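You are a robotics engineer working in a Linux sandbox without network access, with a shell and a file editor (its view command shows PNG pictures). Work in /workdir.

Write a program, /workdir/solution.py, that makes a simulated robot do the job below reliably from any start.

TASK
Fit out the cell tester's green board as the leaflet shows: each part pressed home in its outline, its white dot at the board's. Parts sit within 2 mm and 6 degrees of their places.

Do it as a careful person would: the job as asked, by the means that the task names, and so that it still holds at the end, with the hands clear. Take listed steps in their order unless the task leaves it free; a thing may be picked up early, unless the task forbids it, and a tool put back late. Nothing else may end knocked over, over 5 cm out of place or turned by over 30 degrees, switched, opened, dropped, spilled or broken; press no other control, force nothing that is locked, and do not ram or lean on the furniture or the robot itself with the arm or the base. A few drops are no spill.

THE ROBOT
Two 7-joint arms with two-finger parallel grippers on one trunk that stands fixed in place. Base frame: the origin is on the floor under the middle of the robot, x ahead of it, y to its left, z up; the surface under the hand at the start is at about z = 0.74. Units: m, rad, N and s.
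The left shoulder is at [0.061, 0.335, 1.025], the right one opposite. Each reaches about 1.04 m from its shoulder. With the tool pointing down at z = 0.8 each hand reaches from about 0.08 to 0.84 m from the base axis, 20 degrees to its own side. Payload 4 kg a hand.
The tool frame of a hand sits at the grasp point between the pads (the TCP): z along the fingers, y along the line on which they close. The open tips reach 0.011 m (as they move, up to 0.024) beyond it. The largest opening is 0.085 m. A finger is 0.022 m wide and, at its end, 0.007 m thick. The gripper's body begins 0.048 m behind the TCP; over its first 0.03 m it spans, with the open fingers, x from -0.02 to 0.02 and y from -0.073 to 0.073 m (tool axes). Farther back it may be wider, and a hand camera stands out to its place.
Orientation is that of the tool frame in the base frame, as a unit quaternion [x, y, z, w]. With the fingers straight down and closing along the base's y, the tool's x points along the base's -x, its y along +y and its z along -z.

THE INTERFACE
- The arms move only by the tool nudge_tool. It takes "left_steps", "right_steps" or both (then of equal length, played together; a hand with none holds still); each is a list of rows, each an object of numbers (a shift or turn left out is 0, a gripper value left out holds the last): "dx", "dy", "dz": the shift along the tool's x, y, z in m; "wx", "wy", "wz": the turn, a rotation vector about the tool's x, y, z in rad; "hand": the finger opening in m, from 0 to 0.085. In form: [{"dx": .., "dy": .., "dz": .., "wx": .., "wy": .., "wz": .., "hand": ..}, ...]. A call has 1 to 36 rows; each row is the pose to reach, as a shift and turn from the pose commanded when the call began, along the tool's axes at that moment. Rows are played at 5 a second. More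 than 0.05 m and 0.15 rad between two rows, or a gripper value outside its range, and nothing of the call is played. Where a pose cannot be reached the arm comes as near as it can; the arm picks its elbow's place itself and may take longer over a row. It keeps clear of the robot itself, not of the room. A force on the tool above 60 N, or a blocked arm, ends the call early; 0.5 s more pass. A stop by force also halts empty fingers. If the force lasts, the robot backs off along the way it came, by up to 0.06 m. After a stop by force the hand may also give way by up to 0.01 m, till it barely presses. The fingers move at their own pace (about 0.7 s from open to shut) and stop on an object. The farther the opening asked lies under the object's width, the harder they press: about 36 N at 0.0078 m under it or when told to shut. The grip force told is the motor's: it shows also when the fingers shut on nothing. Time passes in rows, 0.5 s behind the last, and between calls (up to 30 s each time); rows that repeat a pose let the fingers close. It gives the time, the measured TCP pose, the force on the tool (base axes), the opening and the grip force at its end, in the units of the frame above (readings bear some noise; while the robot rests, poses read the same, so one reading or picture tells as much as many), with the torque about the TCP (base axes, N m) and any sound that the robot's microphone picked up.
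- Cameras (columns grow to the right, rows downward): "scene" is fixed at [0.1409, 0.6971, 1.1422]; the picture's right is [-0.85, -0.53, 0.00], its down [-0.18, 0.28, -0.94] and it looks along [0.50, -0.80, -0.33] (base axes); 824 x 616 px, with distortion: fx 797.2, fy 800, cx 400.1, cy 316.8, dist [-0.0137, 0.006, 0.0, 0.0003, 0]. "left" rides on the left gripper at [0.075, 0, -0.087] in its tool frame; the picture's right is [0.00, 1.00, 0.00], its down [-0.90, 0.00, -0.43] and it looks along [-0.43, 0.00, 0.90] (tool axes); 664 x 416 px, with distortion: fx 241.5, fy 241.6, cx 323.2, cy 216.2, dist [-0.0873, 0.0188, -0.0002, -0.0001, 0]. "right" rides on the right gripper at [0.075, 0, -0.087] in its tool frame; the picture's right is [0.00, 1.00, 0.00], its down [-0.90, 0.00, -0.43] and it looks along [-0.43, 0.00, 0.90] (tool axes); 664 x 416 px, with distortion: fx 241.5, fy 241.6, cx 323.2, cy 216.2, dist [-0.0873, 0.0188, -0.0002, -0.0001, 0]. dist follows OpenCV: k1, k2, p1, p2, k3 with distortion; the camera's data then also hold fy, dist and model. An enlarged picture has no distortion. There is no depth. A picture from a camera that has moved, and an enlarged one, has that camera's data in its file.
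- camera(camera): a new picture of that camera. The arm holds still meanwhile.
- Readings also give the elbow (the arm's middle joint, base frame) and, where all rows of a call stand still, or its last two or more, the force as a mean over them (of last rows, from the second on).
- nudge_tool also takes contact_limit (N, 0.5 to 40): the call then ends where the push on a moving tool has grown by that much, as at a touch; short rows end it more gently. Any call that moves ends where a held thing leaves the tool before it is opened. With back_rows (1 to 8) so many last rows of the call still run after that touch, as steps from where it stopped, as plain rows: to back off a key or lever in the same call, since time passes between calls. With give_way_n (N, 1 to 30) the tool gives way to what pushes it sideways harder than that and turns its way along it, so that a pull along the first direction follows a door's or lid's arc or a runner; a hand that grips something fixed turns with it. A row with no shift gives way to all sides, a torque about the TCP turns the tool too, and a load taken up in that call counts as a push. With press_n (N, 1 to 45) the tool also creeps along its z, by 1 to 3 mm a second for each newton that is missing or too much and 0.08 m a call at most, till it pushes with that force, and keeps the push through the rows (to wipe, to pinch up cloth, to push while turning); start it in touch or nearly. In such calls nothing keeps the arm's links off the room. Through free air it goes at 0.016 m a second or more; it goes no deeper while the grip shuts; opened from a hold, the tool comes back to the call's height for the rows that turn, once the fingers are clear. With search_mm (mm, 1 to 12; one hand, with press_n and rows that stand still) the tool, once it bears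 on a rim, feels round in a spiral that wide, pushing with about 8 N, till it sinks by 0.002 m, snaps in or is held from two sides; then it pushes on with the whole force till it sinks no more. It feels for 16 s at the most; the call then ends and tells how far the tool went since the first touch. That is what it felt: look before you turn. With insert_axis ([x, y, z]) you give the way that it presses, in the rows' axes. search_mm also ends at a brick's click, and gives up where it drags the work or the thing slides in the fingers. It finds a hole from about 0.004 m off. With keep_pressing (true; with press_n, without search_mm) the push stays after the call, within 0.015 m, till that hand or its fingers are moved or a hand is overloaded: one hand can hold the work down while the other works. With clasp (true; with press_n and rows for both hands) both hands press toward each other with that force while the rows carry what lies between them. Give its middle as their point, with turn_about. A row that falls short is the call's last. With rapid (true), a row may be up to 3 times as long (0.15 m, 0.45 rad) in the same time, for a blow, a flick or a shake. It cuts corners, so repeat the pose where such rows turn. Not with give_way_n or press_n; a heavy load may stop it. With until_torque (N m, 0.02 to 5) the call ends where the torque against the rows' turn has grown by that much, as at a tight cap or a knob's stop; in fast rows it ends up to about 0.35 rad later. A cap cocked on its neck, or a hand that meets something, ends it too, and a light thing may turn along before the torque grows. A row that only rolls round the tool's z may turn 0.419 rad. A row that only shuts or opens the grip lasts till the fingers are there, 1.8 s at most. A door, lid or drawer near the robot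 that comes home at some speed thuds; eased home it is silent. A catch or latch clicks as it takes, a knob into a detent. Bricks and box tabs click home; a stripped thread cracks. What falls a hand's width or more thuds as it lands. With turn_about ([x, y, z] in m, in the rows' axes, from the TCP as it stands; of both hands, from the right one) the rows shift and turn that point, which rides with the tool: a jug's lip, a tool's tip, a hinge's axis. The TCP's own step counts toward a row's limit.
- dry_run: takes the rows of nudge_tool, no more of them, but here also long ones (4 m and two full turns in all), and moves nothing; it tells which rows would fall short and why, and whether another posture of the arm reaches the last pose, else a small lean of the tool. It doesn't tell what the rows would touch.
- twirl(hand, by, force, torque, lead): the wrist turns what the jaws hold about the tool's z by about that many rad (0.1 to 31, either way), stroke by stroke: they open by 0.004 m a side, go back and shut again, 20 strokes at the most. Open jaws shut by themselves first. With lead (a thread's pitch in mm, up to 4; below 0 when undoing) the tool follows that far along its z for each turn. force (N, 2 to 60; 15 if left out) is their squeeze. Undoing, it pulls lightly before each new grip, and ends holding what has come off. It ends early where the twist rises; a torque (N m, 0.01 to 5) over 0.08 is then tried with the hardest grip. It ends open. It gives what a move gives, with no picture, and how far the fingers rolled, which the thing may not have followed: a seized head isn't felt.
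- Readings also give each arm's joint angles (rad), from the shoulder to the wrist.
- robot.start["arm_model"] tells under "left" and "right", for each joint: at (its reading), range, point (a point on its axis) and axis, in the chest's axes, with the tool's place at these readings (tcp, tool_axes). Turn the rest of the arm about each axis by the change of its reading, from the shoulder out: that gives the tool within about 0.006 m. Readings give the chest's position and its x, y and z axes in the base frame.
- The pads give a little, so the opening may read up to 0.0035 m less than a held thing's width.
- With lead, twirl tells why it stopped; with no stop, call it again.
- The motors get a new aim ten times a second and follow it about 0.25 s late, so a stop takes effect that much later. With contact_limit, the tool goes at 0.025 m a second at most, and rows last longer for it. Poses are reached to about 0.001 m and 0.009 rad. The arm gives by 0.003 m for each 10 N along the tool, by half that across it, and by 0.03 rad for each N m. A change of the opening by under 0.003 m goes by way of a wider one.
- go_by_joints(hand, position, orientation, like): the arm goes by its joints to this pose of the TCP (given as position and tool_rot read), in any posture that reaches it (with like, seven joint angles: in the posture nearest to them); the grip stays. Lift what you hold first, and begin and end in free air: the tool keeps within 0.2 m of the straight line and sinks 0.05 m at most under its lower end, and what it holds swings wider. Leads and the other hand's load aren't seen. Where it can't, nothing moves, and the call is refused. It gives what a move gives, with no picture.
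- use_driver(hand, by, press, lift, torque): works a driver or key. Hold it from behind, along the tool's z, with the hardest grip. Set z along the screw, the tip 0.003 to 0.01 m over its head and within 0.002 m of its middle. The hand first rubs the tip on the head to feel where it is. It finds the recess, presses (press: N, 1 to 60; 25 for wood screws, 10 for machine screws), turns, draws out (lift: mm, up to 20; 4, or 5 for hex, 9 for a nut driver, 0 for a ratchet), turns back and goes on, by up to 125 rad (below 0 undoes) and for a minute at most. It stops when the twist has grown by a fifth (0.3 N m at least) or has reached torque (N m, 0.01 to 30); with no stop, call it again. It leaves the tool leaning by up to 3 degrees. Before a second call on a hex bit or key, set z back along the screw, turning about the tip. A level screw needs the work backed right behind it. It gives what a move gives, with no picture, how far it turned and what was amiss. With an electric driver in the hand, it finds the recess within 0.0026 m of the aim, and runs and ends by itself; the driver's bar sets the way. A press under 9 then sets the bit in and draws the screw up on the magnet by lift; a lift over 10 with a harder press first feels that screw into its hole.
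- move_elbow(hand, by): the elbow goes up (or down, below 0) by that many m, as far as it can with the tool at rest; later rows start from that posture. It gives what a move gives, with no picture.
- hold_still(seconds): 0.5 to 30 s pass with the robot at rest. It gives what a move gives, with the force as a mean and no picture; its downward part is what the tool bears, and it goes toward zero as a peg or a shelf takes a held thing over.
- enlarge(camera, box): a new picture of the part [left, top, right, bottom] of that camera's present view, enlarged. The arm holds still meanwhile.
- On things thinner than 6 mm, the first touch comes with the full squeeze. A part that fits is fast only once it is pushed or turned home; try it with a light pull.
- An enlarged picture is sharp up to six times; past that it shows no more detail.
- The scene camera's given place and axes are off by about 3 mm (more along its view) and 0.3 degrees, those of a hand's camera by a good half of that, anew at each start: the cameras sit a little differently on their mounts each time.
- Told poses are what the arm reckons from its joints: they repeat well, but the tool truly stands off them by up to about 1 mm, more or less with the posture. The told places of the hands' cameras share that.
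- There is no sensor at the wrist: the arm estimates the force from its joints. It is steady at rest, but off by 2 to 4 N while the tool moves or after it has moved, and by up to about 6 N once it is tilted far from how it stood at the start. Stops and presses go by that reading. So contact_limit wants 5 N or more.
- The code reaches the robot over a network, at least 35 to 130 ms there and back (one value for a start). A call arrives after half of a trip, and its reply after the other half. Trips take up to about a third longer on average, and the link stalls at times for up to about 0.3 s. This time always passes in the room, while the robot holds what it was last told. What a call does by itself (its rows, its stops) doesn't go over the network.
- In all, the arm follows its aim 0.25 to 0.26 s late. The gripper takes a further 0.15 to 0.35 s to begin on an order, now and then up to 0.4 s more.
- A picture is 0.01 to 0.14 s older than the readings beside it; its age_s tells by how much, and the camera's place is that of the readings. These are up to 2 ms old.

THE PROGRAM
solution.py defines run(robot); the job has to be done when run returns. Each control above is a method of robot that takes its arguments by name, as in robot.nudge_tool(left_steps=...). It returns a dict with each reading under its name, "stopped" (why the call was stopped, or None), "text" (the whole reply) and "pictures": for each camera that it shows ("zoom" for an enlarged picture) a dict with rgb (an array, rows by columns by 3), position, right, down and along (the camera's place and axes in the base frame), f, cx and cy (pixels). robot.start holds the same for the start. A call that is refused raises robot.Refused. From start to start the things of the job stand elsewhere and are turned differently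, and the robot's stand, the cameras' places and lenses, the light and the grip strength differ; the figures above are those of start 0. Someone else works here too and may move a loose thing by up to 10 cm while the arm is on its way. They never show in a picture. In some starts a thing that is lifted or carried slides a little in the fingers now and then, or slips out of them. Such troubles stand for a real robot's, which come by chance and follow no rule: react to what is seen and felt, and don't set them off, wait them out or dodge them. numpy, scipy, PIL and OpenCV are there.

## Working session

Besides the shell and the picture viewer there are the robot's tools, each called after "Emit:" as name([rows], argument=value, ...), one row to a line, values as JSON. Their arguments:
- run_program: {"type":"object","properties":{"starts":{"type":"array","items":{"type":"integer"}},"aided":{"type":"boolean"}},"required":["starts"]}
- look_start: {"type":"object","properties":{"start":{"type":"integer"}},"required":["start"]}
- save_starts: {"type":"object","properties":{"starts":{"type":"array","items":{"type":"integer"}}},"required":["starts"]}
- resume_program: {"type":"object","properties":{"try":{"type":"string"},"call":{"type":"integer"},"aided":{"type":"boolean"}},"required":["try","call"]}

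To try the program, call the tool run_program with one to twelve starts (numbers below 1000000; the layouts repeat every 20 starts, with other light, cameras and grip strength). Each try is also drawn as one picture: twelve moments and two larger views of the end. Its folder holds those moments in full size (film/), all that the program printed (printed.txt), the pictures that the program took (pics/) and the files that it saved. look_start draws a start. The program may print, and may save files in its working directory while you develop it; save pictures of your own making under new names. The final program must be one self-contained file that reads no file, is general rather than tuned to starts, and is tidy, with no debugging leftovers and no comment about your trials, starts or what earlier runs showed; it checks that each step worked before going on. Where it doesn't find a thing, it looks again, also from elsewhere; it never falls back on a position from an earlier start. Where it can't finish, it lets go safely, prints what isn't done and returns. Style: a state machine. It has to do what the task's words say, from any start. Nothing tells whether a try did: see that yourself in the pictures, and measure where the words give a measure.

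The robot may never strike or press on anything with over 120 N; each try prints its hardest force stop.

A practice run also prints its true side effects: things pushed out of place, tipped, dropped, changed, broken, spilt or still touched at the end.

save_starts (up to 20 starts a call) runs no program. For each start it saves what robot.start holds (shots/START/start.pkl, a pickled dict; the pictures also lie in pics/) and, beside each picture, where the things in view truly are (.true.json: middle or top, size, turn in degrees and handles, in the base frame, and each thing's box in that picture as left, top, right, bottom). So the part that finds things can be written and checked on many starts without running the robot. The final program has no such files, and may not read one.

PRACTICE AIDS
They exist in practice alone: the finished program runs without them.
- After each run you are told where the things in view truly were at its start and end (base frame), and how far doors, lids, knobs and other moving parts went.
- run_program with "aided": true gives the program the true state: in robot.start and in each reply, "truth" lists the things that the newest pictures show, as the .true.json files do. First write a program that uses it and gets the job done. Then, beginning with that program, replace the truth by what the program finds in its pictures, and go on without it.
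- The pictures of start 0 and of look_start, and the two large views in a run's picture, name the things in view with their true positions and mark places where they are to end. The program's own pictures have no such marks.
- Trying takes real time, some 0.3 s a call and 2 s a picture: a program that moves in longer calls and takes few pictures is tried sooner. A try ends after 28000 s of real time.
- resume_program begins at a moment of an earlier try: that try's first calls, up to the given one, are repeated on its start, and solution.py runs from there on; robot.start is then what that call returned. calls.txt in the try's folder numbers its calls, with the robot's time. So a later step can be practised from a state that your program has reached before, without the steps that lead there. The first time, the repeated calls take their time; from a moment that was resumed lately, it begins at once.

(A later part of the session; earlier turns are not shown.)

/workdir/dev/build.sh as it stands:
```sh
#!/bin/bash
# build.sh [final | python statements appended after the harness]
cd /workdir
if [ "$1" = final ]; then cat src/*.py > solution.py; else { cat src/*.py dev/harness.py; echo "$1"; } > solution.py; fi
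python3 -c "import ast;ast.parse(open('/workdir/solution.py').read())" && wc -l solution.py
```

```bash
cd /workdir && cat src/90_job.py
```

```text
# ---------------------------------------------------------------- the job

BENCH_LEVEL = 0.74
HOVER = 0.004
FEEL, TOUCH, FEED, PRESS = 6.0, 9.0, 14.0, 24.0
MOST_STEPS = 70


def widest_spare(grasp, pose, obstacles):
    """How much wider than the part the hand may open round it."""
    obstacles = obstacles.near(pose[:3, 3], 0.15)
    wanted = min(grasp.room(pose, obstacles)[0] - 0.3 * MM, 2 * MM)
    return next(spare for spare in (0.014, ROOMY, 0.009, 0.007, TIGHT) if grasp.room(pose, obstacles, spare)[0] > wanted)


class Job:
    """The state machine. Each state does one step, checks it, and gives the state that comes next."""

    def __init__(self, robot):
        self.link = Link(robot)
        board = rough_board([plain_view(robot.start["pictures"]["scene"])], BENCH_LEVEL + BOARD_HEIGHT)
        if board is None:
            board = frame(turn(-EZ * math.pi / 2), (*np.mean(WORKSPACE, 1), BENCH_LEVEL + BOARD_HEIGHT))
        self.world = World(board)
        self.world.leaflet = find_leaflet([], board, BENCH_LEVEL)
        self.pilot = Pilot(self.link, self.world)
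        self.scout = Scout(self.link, self.world, self.pilot)
        self.slot, self.part, self.plan, self.seat = self.world.slots[0], None, NO_PLAN, None
        self.surveyed = self.checked = False
        self.snaps = 0

    @property
    def arm(self):
        return self.plan.arm

    @property
    def snapped(self):
        """Tells whether a snap has been heard since the pressing began."""
        return self.link.snaps > self.snaps

    def run(self):
        state = self.survey
        while state:
            self.slot.steps += 1
            try:
                if self.slot.steps == MOST_STEPS:
                    raise Trouble(f"the {self.slot.kind.name} takes too many tries")
                state = state()
            except (Trouble, self.link.robot.Refused) as trouble:
                print("Trouble:", trouble)
                self.slot.troubles += 1
                state = self.recover if self.slot.steps < MOST_STEPS + 8 else None
        undone = [slot.kind.name for slot in self.world.slots if not slot.done]
        print("Not fitted: " + ", ".join(undone) if undone else "All parts are fitted.")

    # ---- states that find things

    def survey(self):
        """Finds the board, the trays and the parts."""
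        views = self.scout.survey(0.03 * (self.slot.troubles % 3))
        if not views:
            self.slot.steps += 15
            raise Trouble("the green board was not found")
        card = KINDS["card"]
        self.world.parts = [Part(card, holder) for holder in self.world.holders(card)]
        self.scout.find_parts(views, KINDS.values())
        self.surveyed = True
        return self.choose

    def choose(self):
        """Takes up the leaflet's next place, and a part for it."""
        slot = next((slot for slot in self.world.slots if not slot.done and slot.steps < MOST_STEPS), None)
        if slot is None:
            return self.finish if self.checked else self.check
        self.slot = slot
        if slot.part:
            return self.verify
        parts = self.world.loose(slot.kind)
        if not parts:
            return self.search
        self.part = min(parts, key=lambda part: part.troubles // 2 - self.world.over_board(part.middle) - part.middle[1] - (part is self.part))
        return self.approach

    def search(self):
        """Looks for a part that is not where it was."""
        kind, known = self.slot.kind, list(self.world.parts)
        lost = self.part if self.part and self.part.kind is kind and self.part not in known else None
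        point = (lost.middle if lost else self.world.board[:3, 3]) * (1, 1, 0)
        point[2] = self.world.floor(point) + 0.012
        self.part = None
        self.scout.search(kind, point, bool(lost and lost.handled))
        if not self.world.loose(kind):
            self.slot.steps += 20
            raise Trouble(f"no {kind.name} was found")
        self.part = next((part for part in self.world.parts if part not in known), None)
        return self.choose

    def approach(self):
        """Brings a hand before the part, and sees that it lies as the plan has it."""
        part = self.part
        for _ in range(4):
            if not (part.sure or part.kind.round):
                self.scout.find_dot(part)
            self.plan, planned = Planner(self.world, self.link, part, self.slot, part.pose[2, :3] + 0.05 * EX).from_table(), part.pose
            if isinstance(self.plan.way, Shove):
                return self.shove
            if not self.arm:
                self.world.parts.remove(part)
                self.slot.steps += 5
                return self.search
            grasp = self.plan.grasp
            room = grasp.room(planned, self.world.obstacles(part))[0]
            self.slot.tried.append((self.arm, planned @ grasp.poses[0]))
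            self.pilot.travel(self.arm, back(planned @ grasp.poses[0], STANDOFF), grasp.widths[0] + 0.014)
            self.slot.tried.pop()
            if not self.scout.confirm(self.arm, part):
                self.world.parts.remove(part)
                return self.search
            shift, angle = gap(planned, part.pose)
            roomy = grasp.room(part.pose, self.world.obstacles(part))[0] > min(room, MM) - 0.6 * MM
            if (part.sure or part.kind.round) and shift < 0.008 and angle < 0.15 and roomy:
                return self.pick
        raise Trouble(f"the {part.kind.name} is seen differently each time")

    # ---- states that move a part

    def shove(self):
        """Slides a part away from what it lies against, so that the fingers find room round it."""
        arm, (start, stroke, drag) = self.arm, self.plan.way
        self.slot.shoves += 1
        self.slot.tried.append((arm, start))
        self.pilot.travel(arm, shifted(start, STANDOFF * EZ), 0.03)
        planned = self.part.pose
        if self.scout.confirm(arm, self.part) and gap(planned, self.part.pose)[0] < 0.006:
            start = shifted(start, (self.part.pose - planned)[:3, 3] * (1, 1, 0))
            arm.go(shifted(start, 0.02 * EZ), 0.0)
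            arm.settle(shifted(start, 0.02 * EZ), 0.7 * MM)
            free = arm.go(shifted(start, -0.006 * drag * EZ), step=0.002, contact_limit=FEEL)
            if not drag and (not free or arm.force[2] > 2.5):
                arm.lift(0.003)
            options = dict(press_n=FEEL, insert_axis=arm.downward) if drag else dict(contact_limit=TOUCH)
            arm.go(shifted(arm.aim, stroke), step=0.003, **options)
            arm.go(shifted(arm.aim, STANDOFF * EZ - 0.005 * unit(stroke) * (not drag)), step=0.01)
        self.world.parts.remove(self.part)
        return self.search

    def take(self, arm, grasp, pose, spare, feel=False):
        """Closes a hand on a part that has this pose, if need be with the tips down on the floor beside it."""
        tool, width = pose @ grasp.poses[0], grasp.widths[0]
        arm.go(back(tool, 0.03), width + spare)
        arm.settle(back(tool, 0.03), 0.7 * MM)
        free = arm.go(tool, step=0.005, contact_limit=TOUCH) and arm.settle(tool, 0.7 * MM, contact_limit=TOUCH)
        if gap(arm.pose, tool)[0] < 0.003:
            if feel and not (free and arm.lift(-0.004, 0.7 * MM, contact_limit=FEEL)):
                arm.lift(tip_reach(width) - tip_reach(width + spare))
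            arm.grip(0.0)
            if -0.004 < arm.width - width < 0.002 and arm.width > 0.001:
                arm.held = arm.taken = frame(None, (inverse(arm.pose) @ tool)[:3, 3] * (1, 0, 1)) @ inverse(grasp.poses[0])
                arm.load = self.part
                self.part.sure = self.part.kind.name != "buzzer"
                return
            arm.grip(width + spare)
        arm.go(back(tool, STANDOFF))
        self.slot.tried.append((arm, tool))
        self.part.troubles += 1
        raise Trouble(f"the {self.part.kind.name} was not gripped")

    def pick(self):
        """Takes the part from where it lies."""
        arm, part, grasp = self.arm, self.part, self.plan.grasp
        obstacles = self.world.obstacles(part)
        floored = grasp.room(shifted(part.pose, -2.5 * MM * EZ), obstacles, boxes=slice(0, 2))[0] < 0
        self.take(arm, grasp, part.pose, widest_spare(grasp, part.pose, obstacles), floored and grasp.holding[0] > 0.5)
        self.world.parts.remove(part)
        part.handled = True
        way_out = part.pose[:3, 2] if part.kind.name == "card" and part.pose[2, 2] > 0.9 else EZ
        if not (arm.go(shifted(arm.aim, 0.012 * way_out), step=0.004) and arm.lift(0.04)):
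            raise Trouble(f"the {part.kind.name} did not come up")
        return self.inspect

    def measure_hold(self, arm):
        """Sees how the part sits in a hand. Gives the picture, and tells whether the part has slid."""
        arm.rest()
        kind, tool = self.part.kind, arm.pose
        prior, before = tool @ arm.taken, arm.held
        middle = apply(prior, kind.middle)
        view = arm.look(middle, kind.radius + 0.005)
        if arm.width < 0.001:
            raise Trouble(f"the {kind.name} has left the hand")
        y, sight = tool[:3, 1], unit(middle - view.eye)
        axes = axes_along(sight, y)
        firm, loose = stiffness((0.0005, 0.002, 0.0003), (0.008, 0.02, 0.02), axes), stiffness((0.0005, 0.003, 0.002), (0.15, 0.02, 0.02), axes)

        def tried(hold, slides, tilts):
            starts = [shifted(turned(prior, tilt * y, middle), slide * MM * axes[:, 1]) for slide in slides for tilt in tilts]
            return likeliest(kind, [fit(kind.shape, start, [view], (2, 1.4, 1, 0.6, 0.4), hold, about=middle) for start in starts], view)

        best, slid = tried(firm, (-1.5, 0, 1.5), (0,)), tried(loose, (-3, 0, 3), (-0.15, 0, 0.15))
        if slid.edges < GOOD_EDGES - 0.1:
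            slid = tried(loose, range(-9, 10, 3), np.arange(-0.75, 0.8, 0.15))
        if slid.edges > best.edges + 0.06 and slid.evidence > best.evidence or np.linalg.norm(apply(best.pose, kind.middle) - middle) > 0.002:
            best = slid
        if best.edges < FAIR_EDGES:
            raise Trouble(f"the {kind.name} is not seen in the hand")
        arm.held = inverse(tool) @ (kind.twin(best.pose, tool @ before, 0) if kind.round else right_way_round(kind, best.pose, view))
        shift, angle = gap(arm.held, before)
        if best is slid or angle > 0.15:
            arm.taken = arm.held
        return view, shift > 0.0025 or angle > 0.1

    def inspect(self):
        """Decides where the part goes next, from how it sits in the hand."""
        arm = self.arm
        self.measure_hold(arm)
        plan = Planner(self.world, self.link, self.part, self.slot, arm.held[1, :3]).from_hand(arm)
        if not plan.arm:
            return self.put_aside
        self.plan = plan
        return {Seating: self.align if self.part.sure else self.show, Handover: self.hand_over, Resting: self.set_down}[type(plan.way)]

    def show(self):
        """Lets the other hand's camera see the pins of a part that has no other sign of its turn."""
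        self.scout.find_pins(self.arm)
        return self.inspect

    def hand_over(self):
        """Passes the part to the other hand."""
        giver, taker, kind = self.arm, self.link.other(self.arm), self.part.kind
        grasp = self.plan.way.grasp
        self.pilot.travel(giver, self.plan.way.pose @ inverse(giver.held))
        if self.measure_hold(giver)[1]:
            return self.inspect
        self.slot.passes += 1
        pose = giver.pose @ giver.held
        self.pilot.travel(taker, back(pose @ grasp.poses[0], STANDOFF), grasp.widths[0] + ROOMY, alone=False)
        taker.go(back(pose @ grasp.poses[0], 0.03))
        best = located(kind, pose, taker.look(apply(pose, kind.middle), kind.radius + 0.008))
        self.take(taker, grasp, best.pose if best.edges > FAIR_EDGES else pose, ROOMY)
        giver.load = None
        giver.grip(self.plan.grasp.widths[0] + TIGHT)
        giver.go(back(giver.aim, STANDOFF + 0.02), step=0.02)
        self.plan = self.plan._replace(arm=taker, grasp=grasp)
        return self.inspect

    def let_go(self, arm, pose):
        """Opens a hand round a part that has this pose, and lifts it clear."""
        part, grasp = arm.load, present_grasp(arm.load.kind, arm.held)
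        arm.grip(grasp.widths[0] + widest_spare(grasp, pose, self.world.obstacles()))
        arm.load, part.pose, part.clarity = None, pose, 0.0
        self.world.parts.append(part)
        arm.lift(0.025, 0.008)

    def set_down(self):
        """Lays the part on the table, to take it anew."""
        arm, pose = self.arm, self.plan.way.pose
        self.slot.rests += 1
        self.pilot.travel(arm, shifted(pose, 0.01 * EZ) @ inverse(arm.held))
        arm.lift(-0.013, 0.001, contact_limit=FEEL)
        if arm.width < 0.001:
            raise Trouble(f"the {self.part.kind.name} has left the hand")
        self.let_go(arm, pose)
        return self.choose

    def put_aside(self):
        """Lays the part on the table as it hangs in the hand."""
        arm, kind = self.arm, self.part.kind
        tool = arm.aim if arm.aim[2, 2] < -0.8 else frame(tool_axes(lean_and_yaw(arm.aim[:3, :3])[1]))
        pose = tool @ arm.held
        pose = shifted(pose, self.world.free_spot() - apply(pose, kind.middle))
        self.plan = self.plan._replace(way=Resting(shifted(pose, (self.world.level - arm.body.lowest(pose @ inverse(arm.held))) * EZ)))
        return self.set_down

    # ---- states that seat a part

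    def align(self):
        """Holds the part just over its socket, judging both in the same pictures."""
        arm, slot = self.arm, self.slot
        spin = inverse(self.world.board @ slot.local) @ self.plan.way.seat
        above = frame(None, (slot.lead_in + HOVER) * EZ)
        self.seat = self.plan.way.seat
        self.pilot.travel(arm, shifted(self.seat @ above, 0.003 * EZ) @ inverse(arm.held))
        for _ in range(4):
            view, slid = self.measure_hold(arm)
            if slid:
                return self.inspect
            self.seat = self.scout.board_seen(arm, [view, arm.look(self.seat[:3, 3], 0.06)]) @ slot.local @ spin
            shift, angle = gap(arm.pose @ arm.held, self.seat @ above)
            arm.settle(self.seat @ above @ inverse(arm.held))
            if shift < 0.004 and angle < 0.03:
                return self.enter
        raise Trouble(f"the {slot.kind.name} does not come to rest over its socket")

    def short_of_home(self):
        return (self.arm.pose @ self.arm.held - self.seat)[2, 3]

    def bear_down(self, arm, way, force):
        """Presses down in small steps, by so far at most, till the part snaps home or the force is reached."""
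        floor = arm.pose[2, 3] - way
        for _ in range(20):
            if self.snapped or arm.pose[2, 3] < floor or arm.force[2] > force or not arm.lift(-MM):
                break
        arm.rest()

    def enter(self):
        """Feeds the pins into the socket; where they meet its rim, the hand feels round for the opening."""
        arm, slot = self.arm, self.slot
        self.snaps, rim, place = self.link.snaps, slot.lead_in - 2 * MM, arm.pose[:2, 3]
        arm.lift(3 * MM - self.short_of_home(), 0.002, contact_limit=FEEL)
        self.bear_down(arm, self.short_of_home() - rim + 1.5 * MM, FEED)
        if not self.snapped and self.short_of_home() > rim:
            arm.go(shifted(arm.pose, 0.5 * MM * EZ))
            arm.play([arm.aim] * 3, press_n=10.0, search_mm=3.0, insert_axis=arm.downward)
        astray = self.short_of_home() > rim or np.linalg.norm(arm.pose[:2, 3] - place) > 0.0045 or arm.width < 0.001
        if astray and not self.snapped:
            self.part.sure = self.part.kind.name != "buzzer"
            raise Trouble(f"the {slot.kind.name} does not enter its socket")
        return self.press

    def press(self):
        """Presses the part home and lets go."""
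        arm, slot = self.arm, self.slot
        self.bear_down(arm, self.short_of_home() + 0.003, PRESS)
        arm.go(shifted(arm.pose, -0.5 * MM * EZ))
        self.part.seated, slot.part, slot.pushes, slot.snapped = True, self.part, 0, self.snapped
        self.let_go(arm, self.plan.way.seat)
        return self.verify

    def verify(self):
        """Looks whether the part is home. That takes two of three signs: it looks so, it snapped, it bore a push."""
        slot, part = self.slot, self.slot.part
        arm, pose = self.pilot.vantage(part.middle, 0.17, facing(self.world.board[:3, 1]))
        self.pilot.travel(arm, pose)
        views = [arm.look(part.middle, radius) for radius in (part.kind.radius + 0.005, 0.06)]
        self.seat = self.scout.board_seen(arm, views) @ inverse(self.world.board) @ part.pose
        height = self.scout.in_slot(slot, views[0], self.seat @ inverse(part.pose) @ self.world.board)
        seen = height is not None
        low = seen and height < (3 if slot.snapped else 2) * MM
        if sum(map(bool, (low, slot.snapped, slot.pushes))) >= 2:
            slot.done = True
            return self.choose
        if slot.snapped or seen and slot.pushes < 2:
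            self.plan = self.plan._replace(arm=arm)
            return self.push
        self.world.parts.remove(part)
        self.part, part.seated, slot.part = part, False, None
        return self.search

    def push(self):
        """Presses on the part's top with shut fingers."""
        arm, slot = self.arm, self.slot
        slot.pushes += 1
        top = apply(self.seat, slot.kind.flat)
        tools = np.array([back(frame(tool_axes(yaw * DEG, lean), top), tip_reach(0.0)) for yaw in range(0, 360, 30) for lean in SLIGHT_LEANS])
        cost = arm_costs(arm, tools) + 20 * (1 + tools[:, 2, 2]) + 0.1 * angles_between(tools[:, :3, :3], arm.aim[:3, :3])
        cost += room_cost(2.5 * MM - hand_boxes(0.0).room(tools, self.world.obstacles(slot.part)))
        if not np.isfinite(cost).any():
            raise Trouble(f"there is no way to press on the {slot.kind.name}")
        tool = shifted(tools[cost.argmin()], 0.014 * EZ)
        self.pilot.travel(arm, tool, 0.0)
        arm.settle(tool, 0.7 * MM)
        self.snaps = self.link.snaps
        arm.lift(-0.016, 0.002, contact_limit=FEEL)
        self.bear_down(arm, arm.pose[2, 3] - tool[2, 3] + 0.018, PRESS)
        slot.snapped |= self.snapped
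        arm.lift(0.03, 0.008)
        return self.verify

    # ---- states for troubles and for the end

    def recover(self):
        """Lifts the hands clear, and sees what has become of the part."""
        lost = False
        for arm in self.link.arms:
            arm.rest()
            arm.aim = arm.pose
            if arm.load and arm.width < 0.002:
                lost, arm.load.pose, arm.load = True, arm.pose @ arm.held, None
            arm.lift(max(self.world.level + TRAVEL_HEIGHT - arm.body.lowest(arm.aim), 0), 0.01)
        holder = next((arm for arm in self.link.arms if arm.load), None)
        if holder:
            self.plan = self.plan._replace(arm=holder)
            return self.inspect if self.slot.troubles % 3 and self.slot.steps < MOST_STEPS else self.put_aside
        if not self.surveyed:
            return self.survey if self.slot.steps < MOST_STEPS else None
        return self.search if lost and self.slot.steps < MOST_STEPS else self.choose

    def check(self):
        """Looks over the whole board once more; a part that is not seen in its place gets another turn."""
        self.checked = True
        world = self.world
        arm, pose = self.pilot.vantage(world.board[:3, 3], 0.24, facing(world.board[:3, 1]))
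        self.pilot.travel(arm, pose)
        board = self.scout.board_seen(arm, [arm.look(world.board[:3, 3], 0.09)])
        for slot in world.slots:
            if slot.done:
                slot.done = self.scout.in_slot(slot, arm.look(slot.part.middle, slot.kind.radius + 0.005), board) is not None
        return self.choose

    def finish(self):
        for arm in self.link.arms:
            self.pilot.park(arm)


def run(robot):
    Job(robot).run()
```

```bash
cd /workdir && dev/build.sh && cp -r src /tmp/src_017 && nproc && free -g
```

```text
2640 solution.py
2
               total        used        free      shared  buff/cache   available
Mem:               3           0           3           0           0           3
Swap:              0           0           0
```

Emit:
run_program(starts=[11,14,2,3,4,6], aided=true)

```text
start 11: the program ran to its end; ended at 1595 s after 1243 calls; force stops 0; side effects: none; picture: runs/017_start11/film.png
truly, at the start (base frame, m): processor module middle [0.46, 0.22, 0.752], turned -156.0 degrees; relay middle [0.439, 0.322, 0.751], turned 112.0 degrees; charger card middle [0.618, 0.128, 0.763], turned -90.0 degrees; charger card middle [0.56, 0.266, 0.763], turned -90.0 degrees; terminal plug middle [0.445, -0.075, 0.746], turned -24.0 degrees; fuse middle [0.633, 0.089, 0.748], turned -55.0 degrees; buzzer middle [0.652, 0.316, 0.748], turned 115.0 degrees; display module middle [0.513, -0.423, 0.752], turned 48.0 degrees; radio module middle [0.407, -0.212, 0.746], turned 57.0 degrees; relay middle [0.736, -0.277, 0.751], turned 172.0 degrees; charger card middle [0.576, -0.264, 0.763], turned -89.0 degrees; charger card middle [0.577, -0.338, 0.763], turned -89.0 degrees; terminal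 plug middle [0.543, -0.211, 0.747], turned -164.0 degrees; knurled knob middle [0.459, -0.121, 0.748], turned -175.0 degrees; first module board middle [0.56, 0.2, 0.747], turned -90.0 degrees; green main board middle [0.6, -0.07, 0.759], turned -90.0 degrees
truly, at the end (base frame, m): processor module middle [0.601, -0.016, 0.771], turned -94.0 degrees; relay middle [0.642, -0.142, 0.775], turned -94.0 degrees; charger card middle [0.652, -0.03, 0.778], turned 86.0 degrees; charger card middle [0.655, 0.008, 0.778], turned -94.0 degrees; terminal plug middle [0.555, 0.013, 0.774], turned -94.0 degrees; fuse middle [0.647, 0.075, 0.743], turned -28.0 degrees; buzzer middle [0.546, -0.115, 0.772], turned -95.0 degrees; display module middle [0.592, -0.144, 0.77], turned -94.0 degrees; radio module middle [0.596, -0.079, 0.77], turned -94.0 degrees; relay middle [0.64, -0.176, 0.775], turned -94.0 degrees; charger card middle [0.649, -0.068, 0.779], turned 86.0 degrees; charger card middle [0.647, -0.106, 0.778], turned -94.0 degrees; terminal plug middle [0.552, -0.027, 0.774], turned -94.0 degrees; knurled knob middle [0.543, -0.159, 0.778], turned -84.0 degrees; second module board middle [0.577, -0.33, 0.747], turned -89.0 degrees; yellow lead middle [0.677, -0.532, 0.742]
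Trouble: the knob was not gripped
Trouble: the fuse takes too many tries
Trouble: the board is not where it was
Not fitted: fuse
done 13 t 1595.0

start 14: the program ran to its end; ended at 1524 s after 1163 calls; force stops 0; side effects: none; picture: runs/017_start14/film.png
truly, at the start (base frame, m): processor module middle [0.736, 0.414, 0.747], turned -139.0 degrees; relay middle [0.5, 0.007, 0.751], turned 18.0 degrees; charger card middle [0.668, 0.228, 0.763], turned -90.0 degrees; charger card middle [0.61, 0.366, 0.763], turned -90.0 degrees; terminal plug middle [0.71, 0.236, 0.751], turned 5.0 degrees; fuse middle [0.596, 0.441, 0.743], turned -138.0 degrees; buzzer middle [0.462, -0.04, 0.748], turned 120.0 degrees; display module middle [0.573, -0.418, 0.746], turned 82.0 degrees; radio module middle [0.518, -0.042, 0.746], turned -164.0 degrees; relay middle [0.785, -0.037, 0.751], turned -127.0 degrees; charger card middle [0.61, -0.174, 0.763], turned -90.0 degrees; charger card middle [0.61, -0.248, 0.763], turned -90.0 degrees; terminal plug middle [0.761, -0.208, 0.746], turned -66.0 degrees; knurled knob middle [0.6, -0.317, 0.754], turned -152.0 degrees; second module board middle [0.61, -0.24, 0.747], turned -90.0 degrees; green main board middle [0.65, 0.03, 0.759], turned -90.0 degrees
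truly, at the end (base frame, m): processor module middle [0.644, 0.092, 0.77], turned -90.0 degrees; relay middle [0.694, -0.03, 0.775], turned -90.0 degrees; charger card middle [0.696, 0.082, 0.778], turned -90.0 degrees; charger card middle [0.696, 0.12, 0.778], turned -90.0 degrees; terminal plug middle [0.596, 0.118, 0.774], turned -90.0 degrees; fuse middle [0.596, 0.034, 0.774], turned 90.0 degrees; buzzer middle [0.596, -0.01, 0.772], turned 89.0 degrees; display module middle [0.644, -0.036, 0.77], turned -90.0 degrees; radio module middle [0.644, 0.03, 0.77], turned -90.0 degrees; relay middle [0.694, -0.064, 0.775], turned -90.0 degrees; charger card middle [0.696, 0.044, 0.778], turned 90.0 degrees; charger card middle [0.696, 0.006, 0.778], turned 90.0 degrees; terminal plug middle [0.596, 0.078, 0.774], turned -90.0 degrees; knurled knob middle [0.596, -0.054, 0.778], turned 129.0 degrees; first module board middle [0.61, 0.3, 0.747], turned -90.0 degrees; black lead middle [0.727, -0.532, 0.742]
All parts are fitted.
done 14 t 1524.3

start 2: the program ran to its end; ended at 1192 s after 976 calls; force stops 0; side effects: none; picture: runs/017_start2/film.png
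truly, at the start (base frame, m): processor module middle [0.734, 0.279, 0.747], turned 58.0 degrees; relay middle [0.553, 0.012, 0.748], turned -21.0 degrees; charger card middle [0.668, 0.078, 0.763], turned -90.0 degrees; charger card middle [0.61, 0.216, 0.763], turned -90.0 degrees; terminal plug middle [0.463, 0.007, 0.746], turned 160.0 degrees; fuse middle [0.53, 0.136, 0.748], turned 14.0 degrees; buzzer middle [0.709, 0.222, 0.748], turned -86.0 degrees; display module middle [0.512, -0.373, 0.749], turned 98.0 degrees; radio module middle [0.487, -0.108, 0.746], turned 69.0 degrees; relay middle [0.629, -0.542, 0.751], turned -33.0 degrees; charger card middle [0.61, -0.324, 0.763], turned -90.0 degrees; charger card middle [0.61, -0.398, 0.763], turned -90.0 degrees; terminal plug middle [0.55, -0.253, 0.746], turned -74.0 degrees; knurled knob middle [0.677, -0.511, 0.751], turned -7.0 degrees; first module board middle [0.61, 0.15, 0.747], turned -90.0 degrees; second module board middle [0.61, -0.39, 0.747], turned -90.0 degrees
truly, at the end (base frame, m): processor module middle [0.644, -0.058, 0.77], turned -90.0 degrees; relay middle [0.694, -0.18, 0.775], turned -90.0 degrees; charger card middle [0.696, -0.068, 0.778], turned -90.0 degrees; charger card middle [0.696, -0.03, 0.778], turned 90.0 degrees; terminal plug middle [0.596, -0.032, 0.774], turned -89.0 degrees; fuse middle [0.596, -0.116, 0.774], turned -91.0 degrees; buzzer middle [0.596, -0.16, 0.772], turned -90.0 degrees; display module middle [0.644, -0.186, 0.77], turned -90.0 degrees; radio module middle [0.644, -0.12, 0.77], turned -90.0 degrees; relay middle [0.694, -0.214, 0.775], turned -90.0 degrees; charger card middle [0.696, -0.105, 0.778], turned -90.0 degrees; charger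 card middle [0.696, -0.144, 0.779], turned -91.0 degrees; terminal plug middle [0.596, -0.072, 0.774], turned -90.0 degrees; knurled knob middle [0.596, -0.204, 0.778], turned 145.0 degrees; second module board middle [0.61, -0.39, 0.747], turned -90.0 degrees
All parts are fitted.
done 14 t 1191.7

start 3: the program ran to its end; ended at 1386 s after 1196 calls; force stops 0; side effects: none; picture: runs/017_start3/film.png
truly, at the start (base frame, m): processor module middle [0.541, 0.286, 0.747], turned 7.0 degrees; relay middle [0.451, -0.19, 0.751], turned -14.0 degrees; charger card middle [0.65, 0.073, 0.763], turned -88.0 degrees; charger card middle [0.587, 0.209, 0.763], turned -88.0 degrees; terminal plug middle [0.529, -0.103, 0.746], turned -151.0 degrees; fuse middle [0.576, 0.102, 0.748], turned 175.0 degrees; buzzer middle [0.601, 0.255, 0.748], turned -10.0 degrees; display module middle [0.685, -0.355, 0.753], turned -117.0 degrees; radio module middle [0.516, -0.192, 0.746], turned -173.0 degrees; relay middle [0.745, -0.475, 0.751], turned -71.0 degrees; charger card middle [0.601, -0.333, 0.763], turned -92.0 degrees; charger card middle [0.598, -0.407, 0.763], turned -92.0 degrees; terminal plug middle [0.425, -0.136, 0.746], turned -38.0 degrees; knurled knob middle [0.631, -0.425, 0.754], turned 131.0 degrees; first module board middle [0.589, 0.143, 0.747], turned -88.0 degrees; green main board middle [0.65, -0.12, 0.759], turned -90.0 degrees
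truly, at the end (base frame, m): processor module middle [0.644, -0.058, 0.77], turned -90.0 degrees; relay middle [0.694, -0.18, 0.775], turned -89.0 degrees; charger card middle [0.696, -0.068, 0.778], turned -90.0 degrees; charger card middle [0.696, -0.03, 0.778], turned 91.0 degrees; terminal plug middle [0.596, -0.032, 0.774], turned -90.0 degrees; fuse middle [0.596, -0.116, 0.774], turned 91.0 degrees; buzzer middle [0.596, -0.16, 0.772], turned 92.0 degrees; display module middle [0.685, -0.356, 0.752], turned -119.0 degrees; radio module middle [0.644, -0.12, 0.77], turned -90.0 degrees; relay middle [0.694, -0.214, 0.775], turned -90.0 degrees; charger card middle [0.696, -0.106, 0.778], turned -90.0 degrees; charger card middle [0.696, -0.143, 0.778], turned -90.0 degrees; terminal plug middle [0.596, -0.071, 0.774], turned -90.0 degrees; knurled knob middle [0.596, -0.204, 0.778], turned 38.0 degrees; second module board middle [0.598, -0.399, 0.747], turned -92.0 degrees
Trouble: the display takes too many tries
Trouble: the fuse is seen differently each time
Not fitted: display
done 13 t 1386.4

start 4: the program ran to its end; ended at 1411 s after 1106 calls; force stops 0; side effects: none; picture: runs/017_start4/film.png
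truly, at the start (base frame, m): processor module middle [0.618, 0.427, 0.749], turned -42.0 degrees; relay middle [0.553, 0.299, 0.751], turned -74.0 degrees; charger card middle [0.718, 0.228, 0.763], turned -90.0 degrees; charger card middle [0.66, 0.366, 0.763], turned -90.0 degrees; terminal plug middle [0.697, 0.274, 0.752], turned 178.0 degrees; fuse middle [0.642, 0.204, 0.748], turned -134.0 degrees; buzzer middle [0.77, 0.443, 0.748], turned 121.0 degrees; display module middle [0.53, -0.28, 0.746], turned 81.0 degrees; radio module middle [0.648, -0.334, 0.752], turned 5.0 degrees; relay middle [0.64, -0.388, 0.751], turned -79.0 degrees; charger card middle [0.66, -0.174, 0.763], turned -90.0 degrees; charger card middle [0.66, -0.248, 0.763], turned -90.0 degrees; terminal plug middle [0.589, -0.245, 0.752], turned 70.0 degrees; knurled knob middle [0.502, -0.181, 0.748], turned 172.0 degrees; second module board middle [0.66, -0.24, 0.747], turned -90.0 degrees; green main board middle [0.7, 0.03, 0.759], turned -90.0 degrees
truly, at the end (base frame, m): processor module middle [0.694, 0.092, 0.77], turned -90.0 degrees; relay middle [0.744, -0.03, 0.775], turned -90.0 degrees; charger card middle [0.746, 0.082, 0.778], turned -91.0 degrees; charger card middle [0.746, 0.12, 0.778], turned 89.0 degrees; terminal plug middle [0.646, 0.118, 0.774], turned -90.0 degrees; fuse middle [0.646, 0.034, 0.774], turned -90.0 degrees; buzzer middle [0.646, -0.01, 0.772], turned 90.0 degrees; display module middle [0.694, -0.036, 0.77], turned -90.0 degrees; radio module middle [0.694, 0.03, 0.77], turned -90.0 degrees; relay middle [0.744, -0.064, 0.775], turned -90.0 degrees; charger card middle [0.746, 0.044, 0.778], turned 89.0 degrees; charger card middle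 [0.746, 0.006, 0.778], turned 90.0 degrees; terminal plug middle [0.646, 0.078, 0.774], turned -91.0 degrees; knurled knob middle [0.646, -0.054, 0.778], turned -52.0 degrees
Trouble: the relay was not gripped
Trouble: the plug did not come up
Trouble: the left arm was held up on its way
All parts are fitted.
done 14 t 1411.2

start 6: the program ran to its end; ended at 1230 s after 1010 calls; force stops 0; side effects: none; picture: runs/017_start6/film.png
truly, at the start (base frame, m): processor module middle [0.509, 0.036, 0.747], turned 17.0 degrees; relay middle [0.62, 0.334, 0.748], turned -39.0 degrees; charger card middle [0.668, 0.128, 0.763], turned -90.0 degrees; charger card middle [0.61, 0.266, 0.763], turned -90.0 degrees; terminal plug middle [0.731, 0.307, 0.746], turned 102.0 degrees; fuse middle [0.679, 0.231, 0.748], turned -13.0 degrees; buzzer middle [0.481, -0.102, 0.748], turned 100.0 degrees; display module middle [0.527, -0.284, 0.753], turned 33.0 degrees; radio module middle [0.509, -0.023, 0.746], turned -138.0 degrees; relay middle [0.735, -0.347, 0.751], turned -149.0 degrees; charger card middle [0.595, -0.269, 0.763], turned -87.0 degrees; charger card middle [0.599, -0.343, 0.763], turned -87.0 degrees; terminal plug middle [0.522, -0.075, 0.746], turned 80.0 degrees; knurled knob middle [0.454, -0.28, 0.748], turned 177.0 degrees; second module board middle [0.598, -0.335, 0.747], turned -87.0 degrees; green main board middle [0.65, -0.07, 0.759], turned -90.0 degrees
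truly, at the end (base frame, m): processor module middle [0.644, -0.007, 0.77], turned -90.0 degrees; relay middle [0.694, -0.13, 0.775], turned -91.0 degrees; charger card middle [0.696, -0.017, 0.778], turned -90.0 degrees; charger card middle [0.696, 0.02, 0.778], turned -90.0 degrees; terminal plug middle [0.596, 0.019, 0.774], turned -90.0 degrees; fuse middle [0.596, -0.065, 0.774], turned -90.0 degrees; buzzer middle [0.596, -0.11, 0.772], turned -90.0 degrees; display module middle [0.644, -0.135, 0.77], turned -90.0 degrees; radio module middle [0.644, -0.069, 0.77], turned -90.0 degrees; relay middle [0.694, -0.164, 0.775], turned -90.0 degrees; charger card middle [0.696, -0.055, 0.779], turned 90.0 degrees; charger card middle [0.696, -0.093, 0.778], turned -90.0 degrees; terminal plug middle [0.596, -0.021, 0.774], turned -90.0 degrees; knurled knob middle [0.596, -0.154, 0.778], turned -51.0 degrees; second module board middle [0.599, -0.335, 0.747], turned -87.0 degrees
All parts are fitted.
done 14 t 1230.2
```

```bash
cd /workdir && python3 dev/sum.py 017_start11 'fuse|knob|CHECK' 1500; python3 dev/sum.py 017_start3 'display|fuse' 1500;  python3 dev/sum.py 017_start4 'relay|plug' 900; python3 dev/sum.py 017_start14 'plug' 900
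```

```text
017_start11
knob11 920+109: A lS0.0:r0 s.65 P !the knob was not gripped REC A rS0.0:r0 s.03 SEARCH s.91 A rS0.0:x0 s.67 P I h.58 rS0.0:x0 AL h.72 E PR snap snap V -0.1
fuse13 1113+478: A lS11.9:drag SHOVE s.82 SEARCH s.90 A lS15.3:drag SHOVE s.87 SEARCH s.89 A lS18.4:drag SHOVE s.87 SEARCH s.91 A rS22.1:drag SHOVE s.86 SEARCH s.88 A lH22.2:x135>x45 s.63 SEARCH s.88 A lH17.8:x135>x45 s.86 SEARCH s.88 A lH17.6:x135>x45 s.53 SEARCH s.86 A lH17.9:x135>x45 s.84 SEARCH s.86 A lH18.8:x135>x45 s.57 SEARCH s.85 A lH18.2:x135>x45 s.41 SEARCH s.86 A lH18.0:x135>x45 s.47 SEARCH s.86 A lH18.1:x135>x45 s.82 SEARCH s.86 A lH18.4:x135>x45 s.42 SEARCH s.87 A lH18.2:x135>x45 s.45 SEARCH s.82 A lH22.9:x135>x45 s.54 SEARCH s.87 A lH17.9:x135>x45 s.84 SEARCH s.86 A lH19.0:x135>x45 s.52 SEARCH s.85 A lH18.6:x135>x45 s.76 SEARCH s.82 A lH21.8:x135>x45 s.82 SEARCH s.86 A lH18.9:x135>x45 s.86 SEARCH s.85 A lH18.0:x135>x45 s.78 SEARCH s.85 A lH22.3:x135>x45 s.72 SEARCH s.85 REC CHECK !the board is not where it was REC FINISH
017_start3
display2 264+320: A rS0.5:x0 s.27 SEARCH s.90 A rS0.5:x0 s.26 SEARCH s.90 A rS0.7:x0 s.28 SEARCH s.90 A rS0.6:x0 s.28 SEARCH s.90 A rS0.6:x0 s.30 SEARCH s.91 A rS0.5:x0 s.39 SEARCH s.90 A rS0.6:x0 s.26 SEARCH s.90 A rS0.6:x0 s.29 SEARCH s.90 A rS0.6:x0 s.24 SEARCH s.90 A rS0.5:x0 s.27 SEARCH s.90 A rS0.6:x0 s.29 SEARCH s.90 A rS0.6:x0 s.38 SEARCH s.90 A rS0.5:x0 s.33 SEARCH s.90 A rS0.5:x0 s.27 SEARCH s.89 A rS0.7:x0 s.26 SEARCH s.90 A rS0.5:x0 s.28 SEARCH s.89 A rS0.5:x0 s.30 SEARCH s.90 A rS0.5:x0 s.27 SEARCH s.90 A rS0.5:x0 s.39 SEARCH s.91 A rS0.5:x0 s.29 SEARCH s.90 A rS0.5:x0 s.38 SEARCH s.90 A rS0.6:x0 s.29 SEARCH s.91 A rS0.5:x0 s.27 SEARCH s.90 REC
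fuse13 1267+102: A lS8.3:x30 s.78 lH10.6:x75>x15 s.90 lS3.5:x30 s.90 lH10.7:x75>x15 s.90 !the fuse is seen differently each time REC A lS3.5:x30 s.83 lS9.9:x30 s.77 P I h.91(0.6,3)f lS6.8:x27 AL h.86 E snap snap PR V 0.3 CHECK -0.6 -0.1 0.1 -0.4 0.2 0.3 0.5 0.3 -0.0 NONE 0.5 NONE 0.1
017_start4
relay7 612+125: A rS2.7:x15 s.93 P !the relay was not gripped REC A rS2.7:y30 s.20 SEARCH s.88 A rS2.5:y30 s.90 P I h.77 rS2.0:y30 AL h.77 E snap snap PR V 0.0
relay8 737+61: A rS1.1:y15 s.90 P I h.87 rS0.9:y15 AL h.75 E NOSNAP PR snap snap V -0.1
plug9 798+149: A lH3.9:x75>x15 s.85 P STOP !the plug did not come up REC STOP SEARCH s.92 A lH4.9:x105>x15 s.91 P I h.90 lH4.8:x105>x15 H h.88 I h.94 rS1.3:x15 AL h.86 E snap snap PR V -0.1
plug10 947+172: A rH4.6:x90>x0 s.90 P I h.94 rH4.4:x90>x0 H h.79 I h.88f lS0.6:x2 AL STOP !the left arm was held up on its way REC SEARCH s.67 A lH4.0:x75>x15 s.89 P I h.90(0.6,3)f lH4.2:x72>x15 H h.83 I h.89 rS1.1:x15 AL h.91f E snap snap PR V 0.0
017_start14
plug9 765+388: A lS11.2:drag SHOVE s.86 SEARCH s.84 A lS14.2:drag SHOVE s.83 SEARCH s.88 A lS17.3:drag SHOVE s.84 SEARCH s.90 A lS20.3:drag SHOVE s.82 SEARCH s.84 A lS23.4:drag SHOVE s.82 SEARCH s.89 A lH7.5:x150>y0 s.90 lH7.0:y150>x30 s.92 P I h.79(2.0,12)f lH10.9:y137>y0 H h.85 I h.87(1.1,12)f plan none 0.3s ASIDE SD A rS-0.5:y0 s.88 rH4.1:x75>x15 s.91 P I h.87 rH3.8:x75>x15 H h.87 I h.96f lS0.5:x17 AL h.96 E snap snap PR V 0.2
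plug10 1153+105: A rH4.7:x105>x15 s.86 P I h.84 rH4.6:x105>x15 H h.80 I h.91 lS1.4:x15 AL h.87 E NOSNAP PR snap snap V 0.5
```

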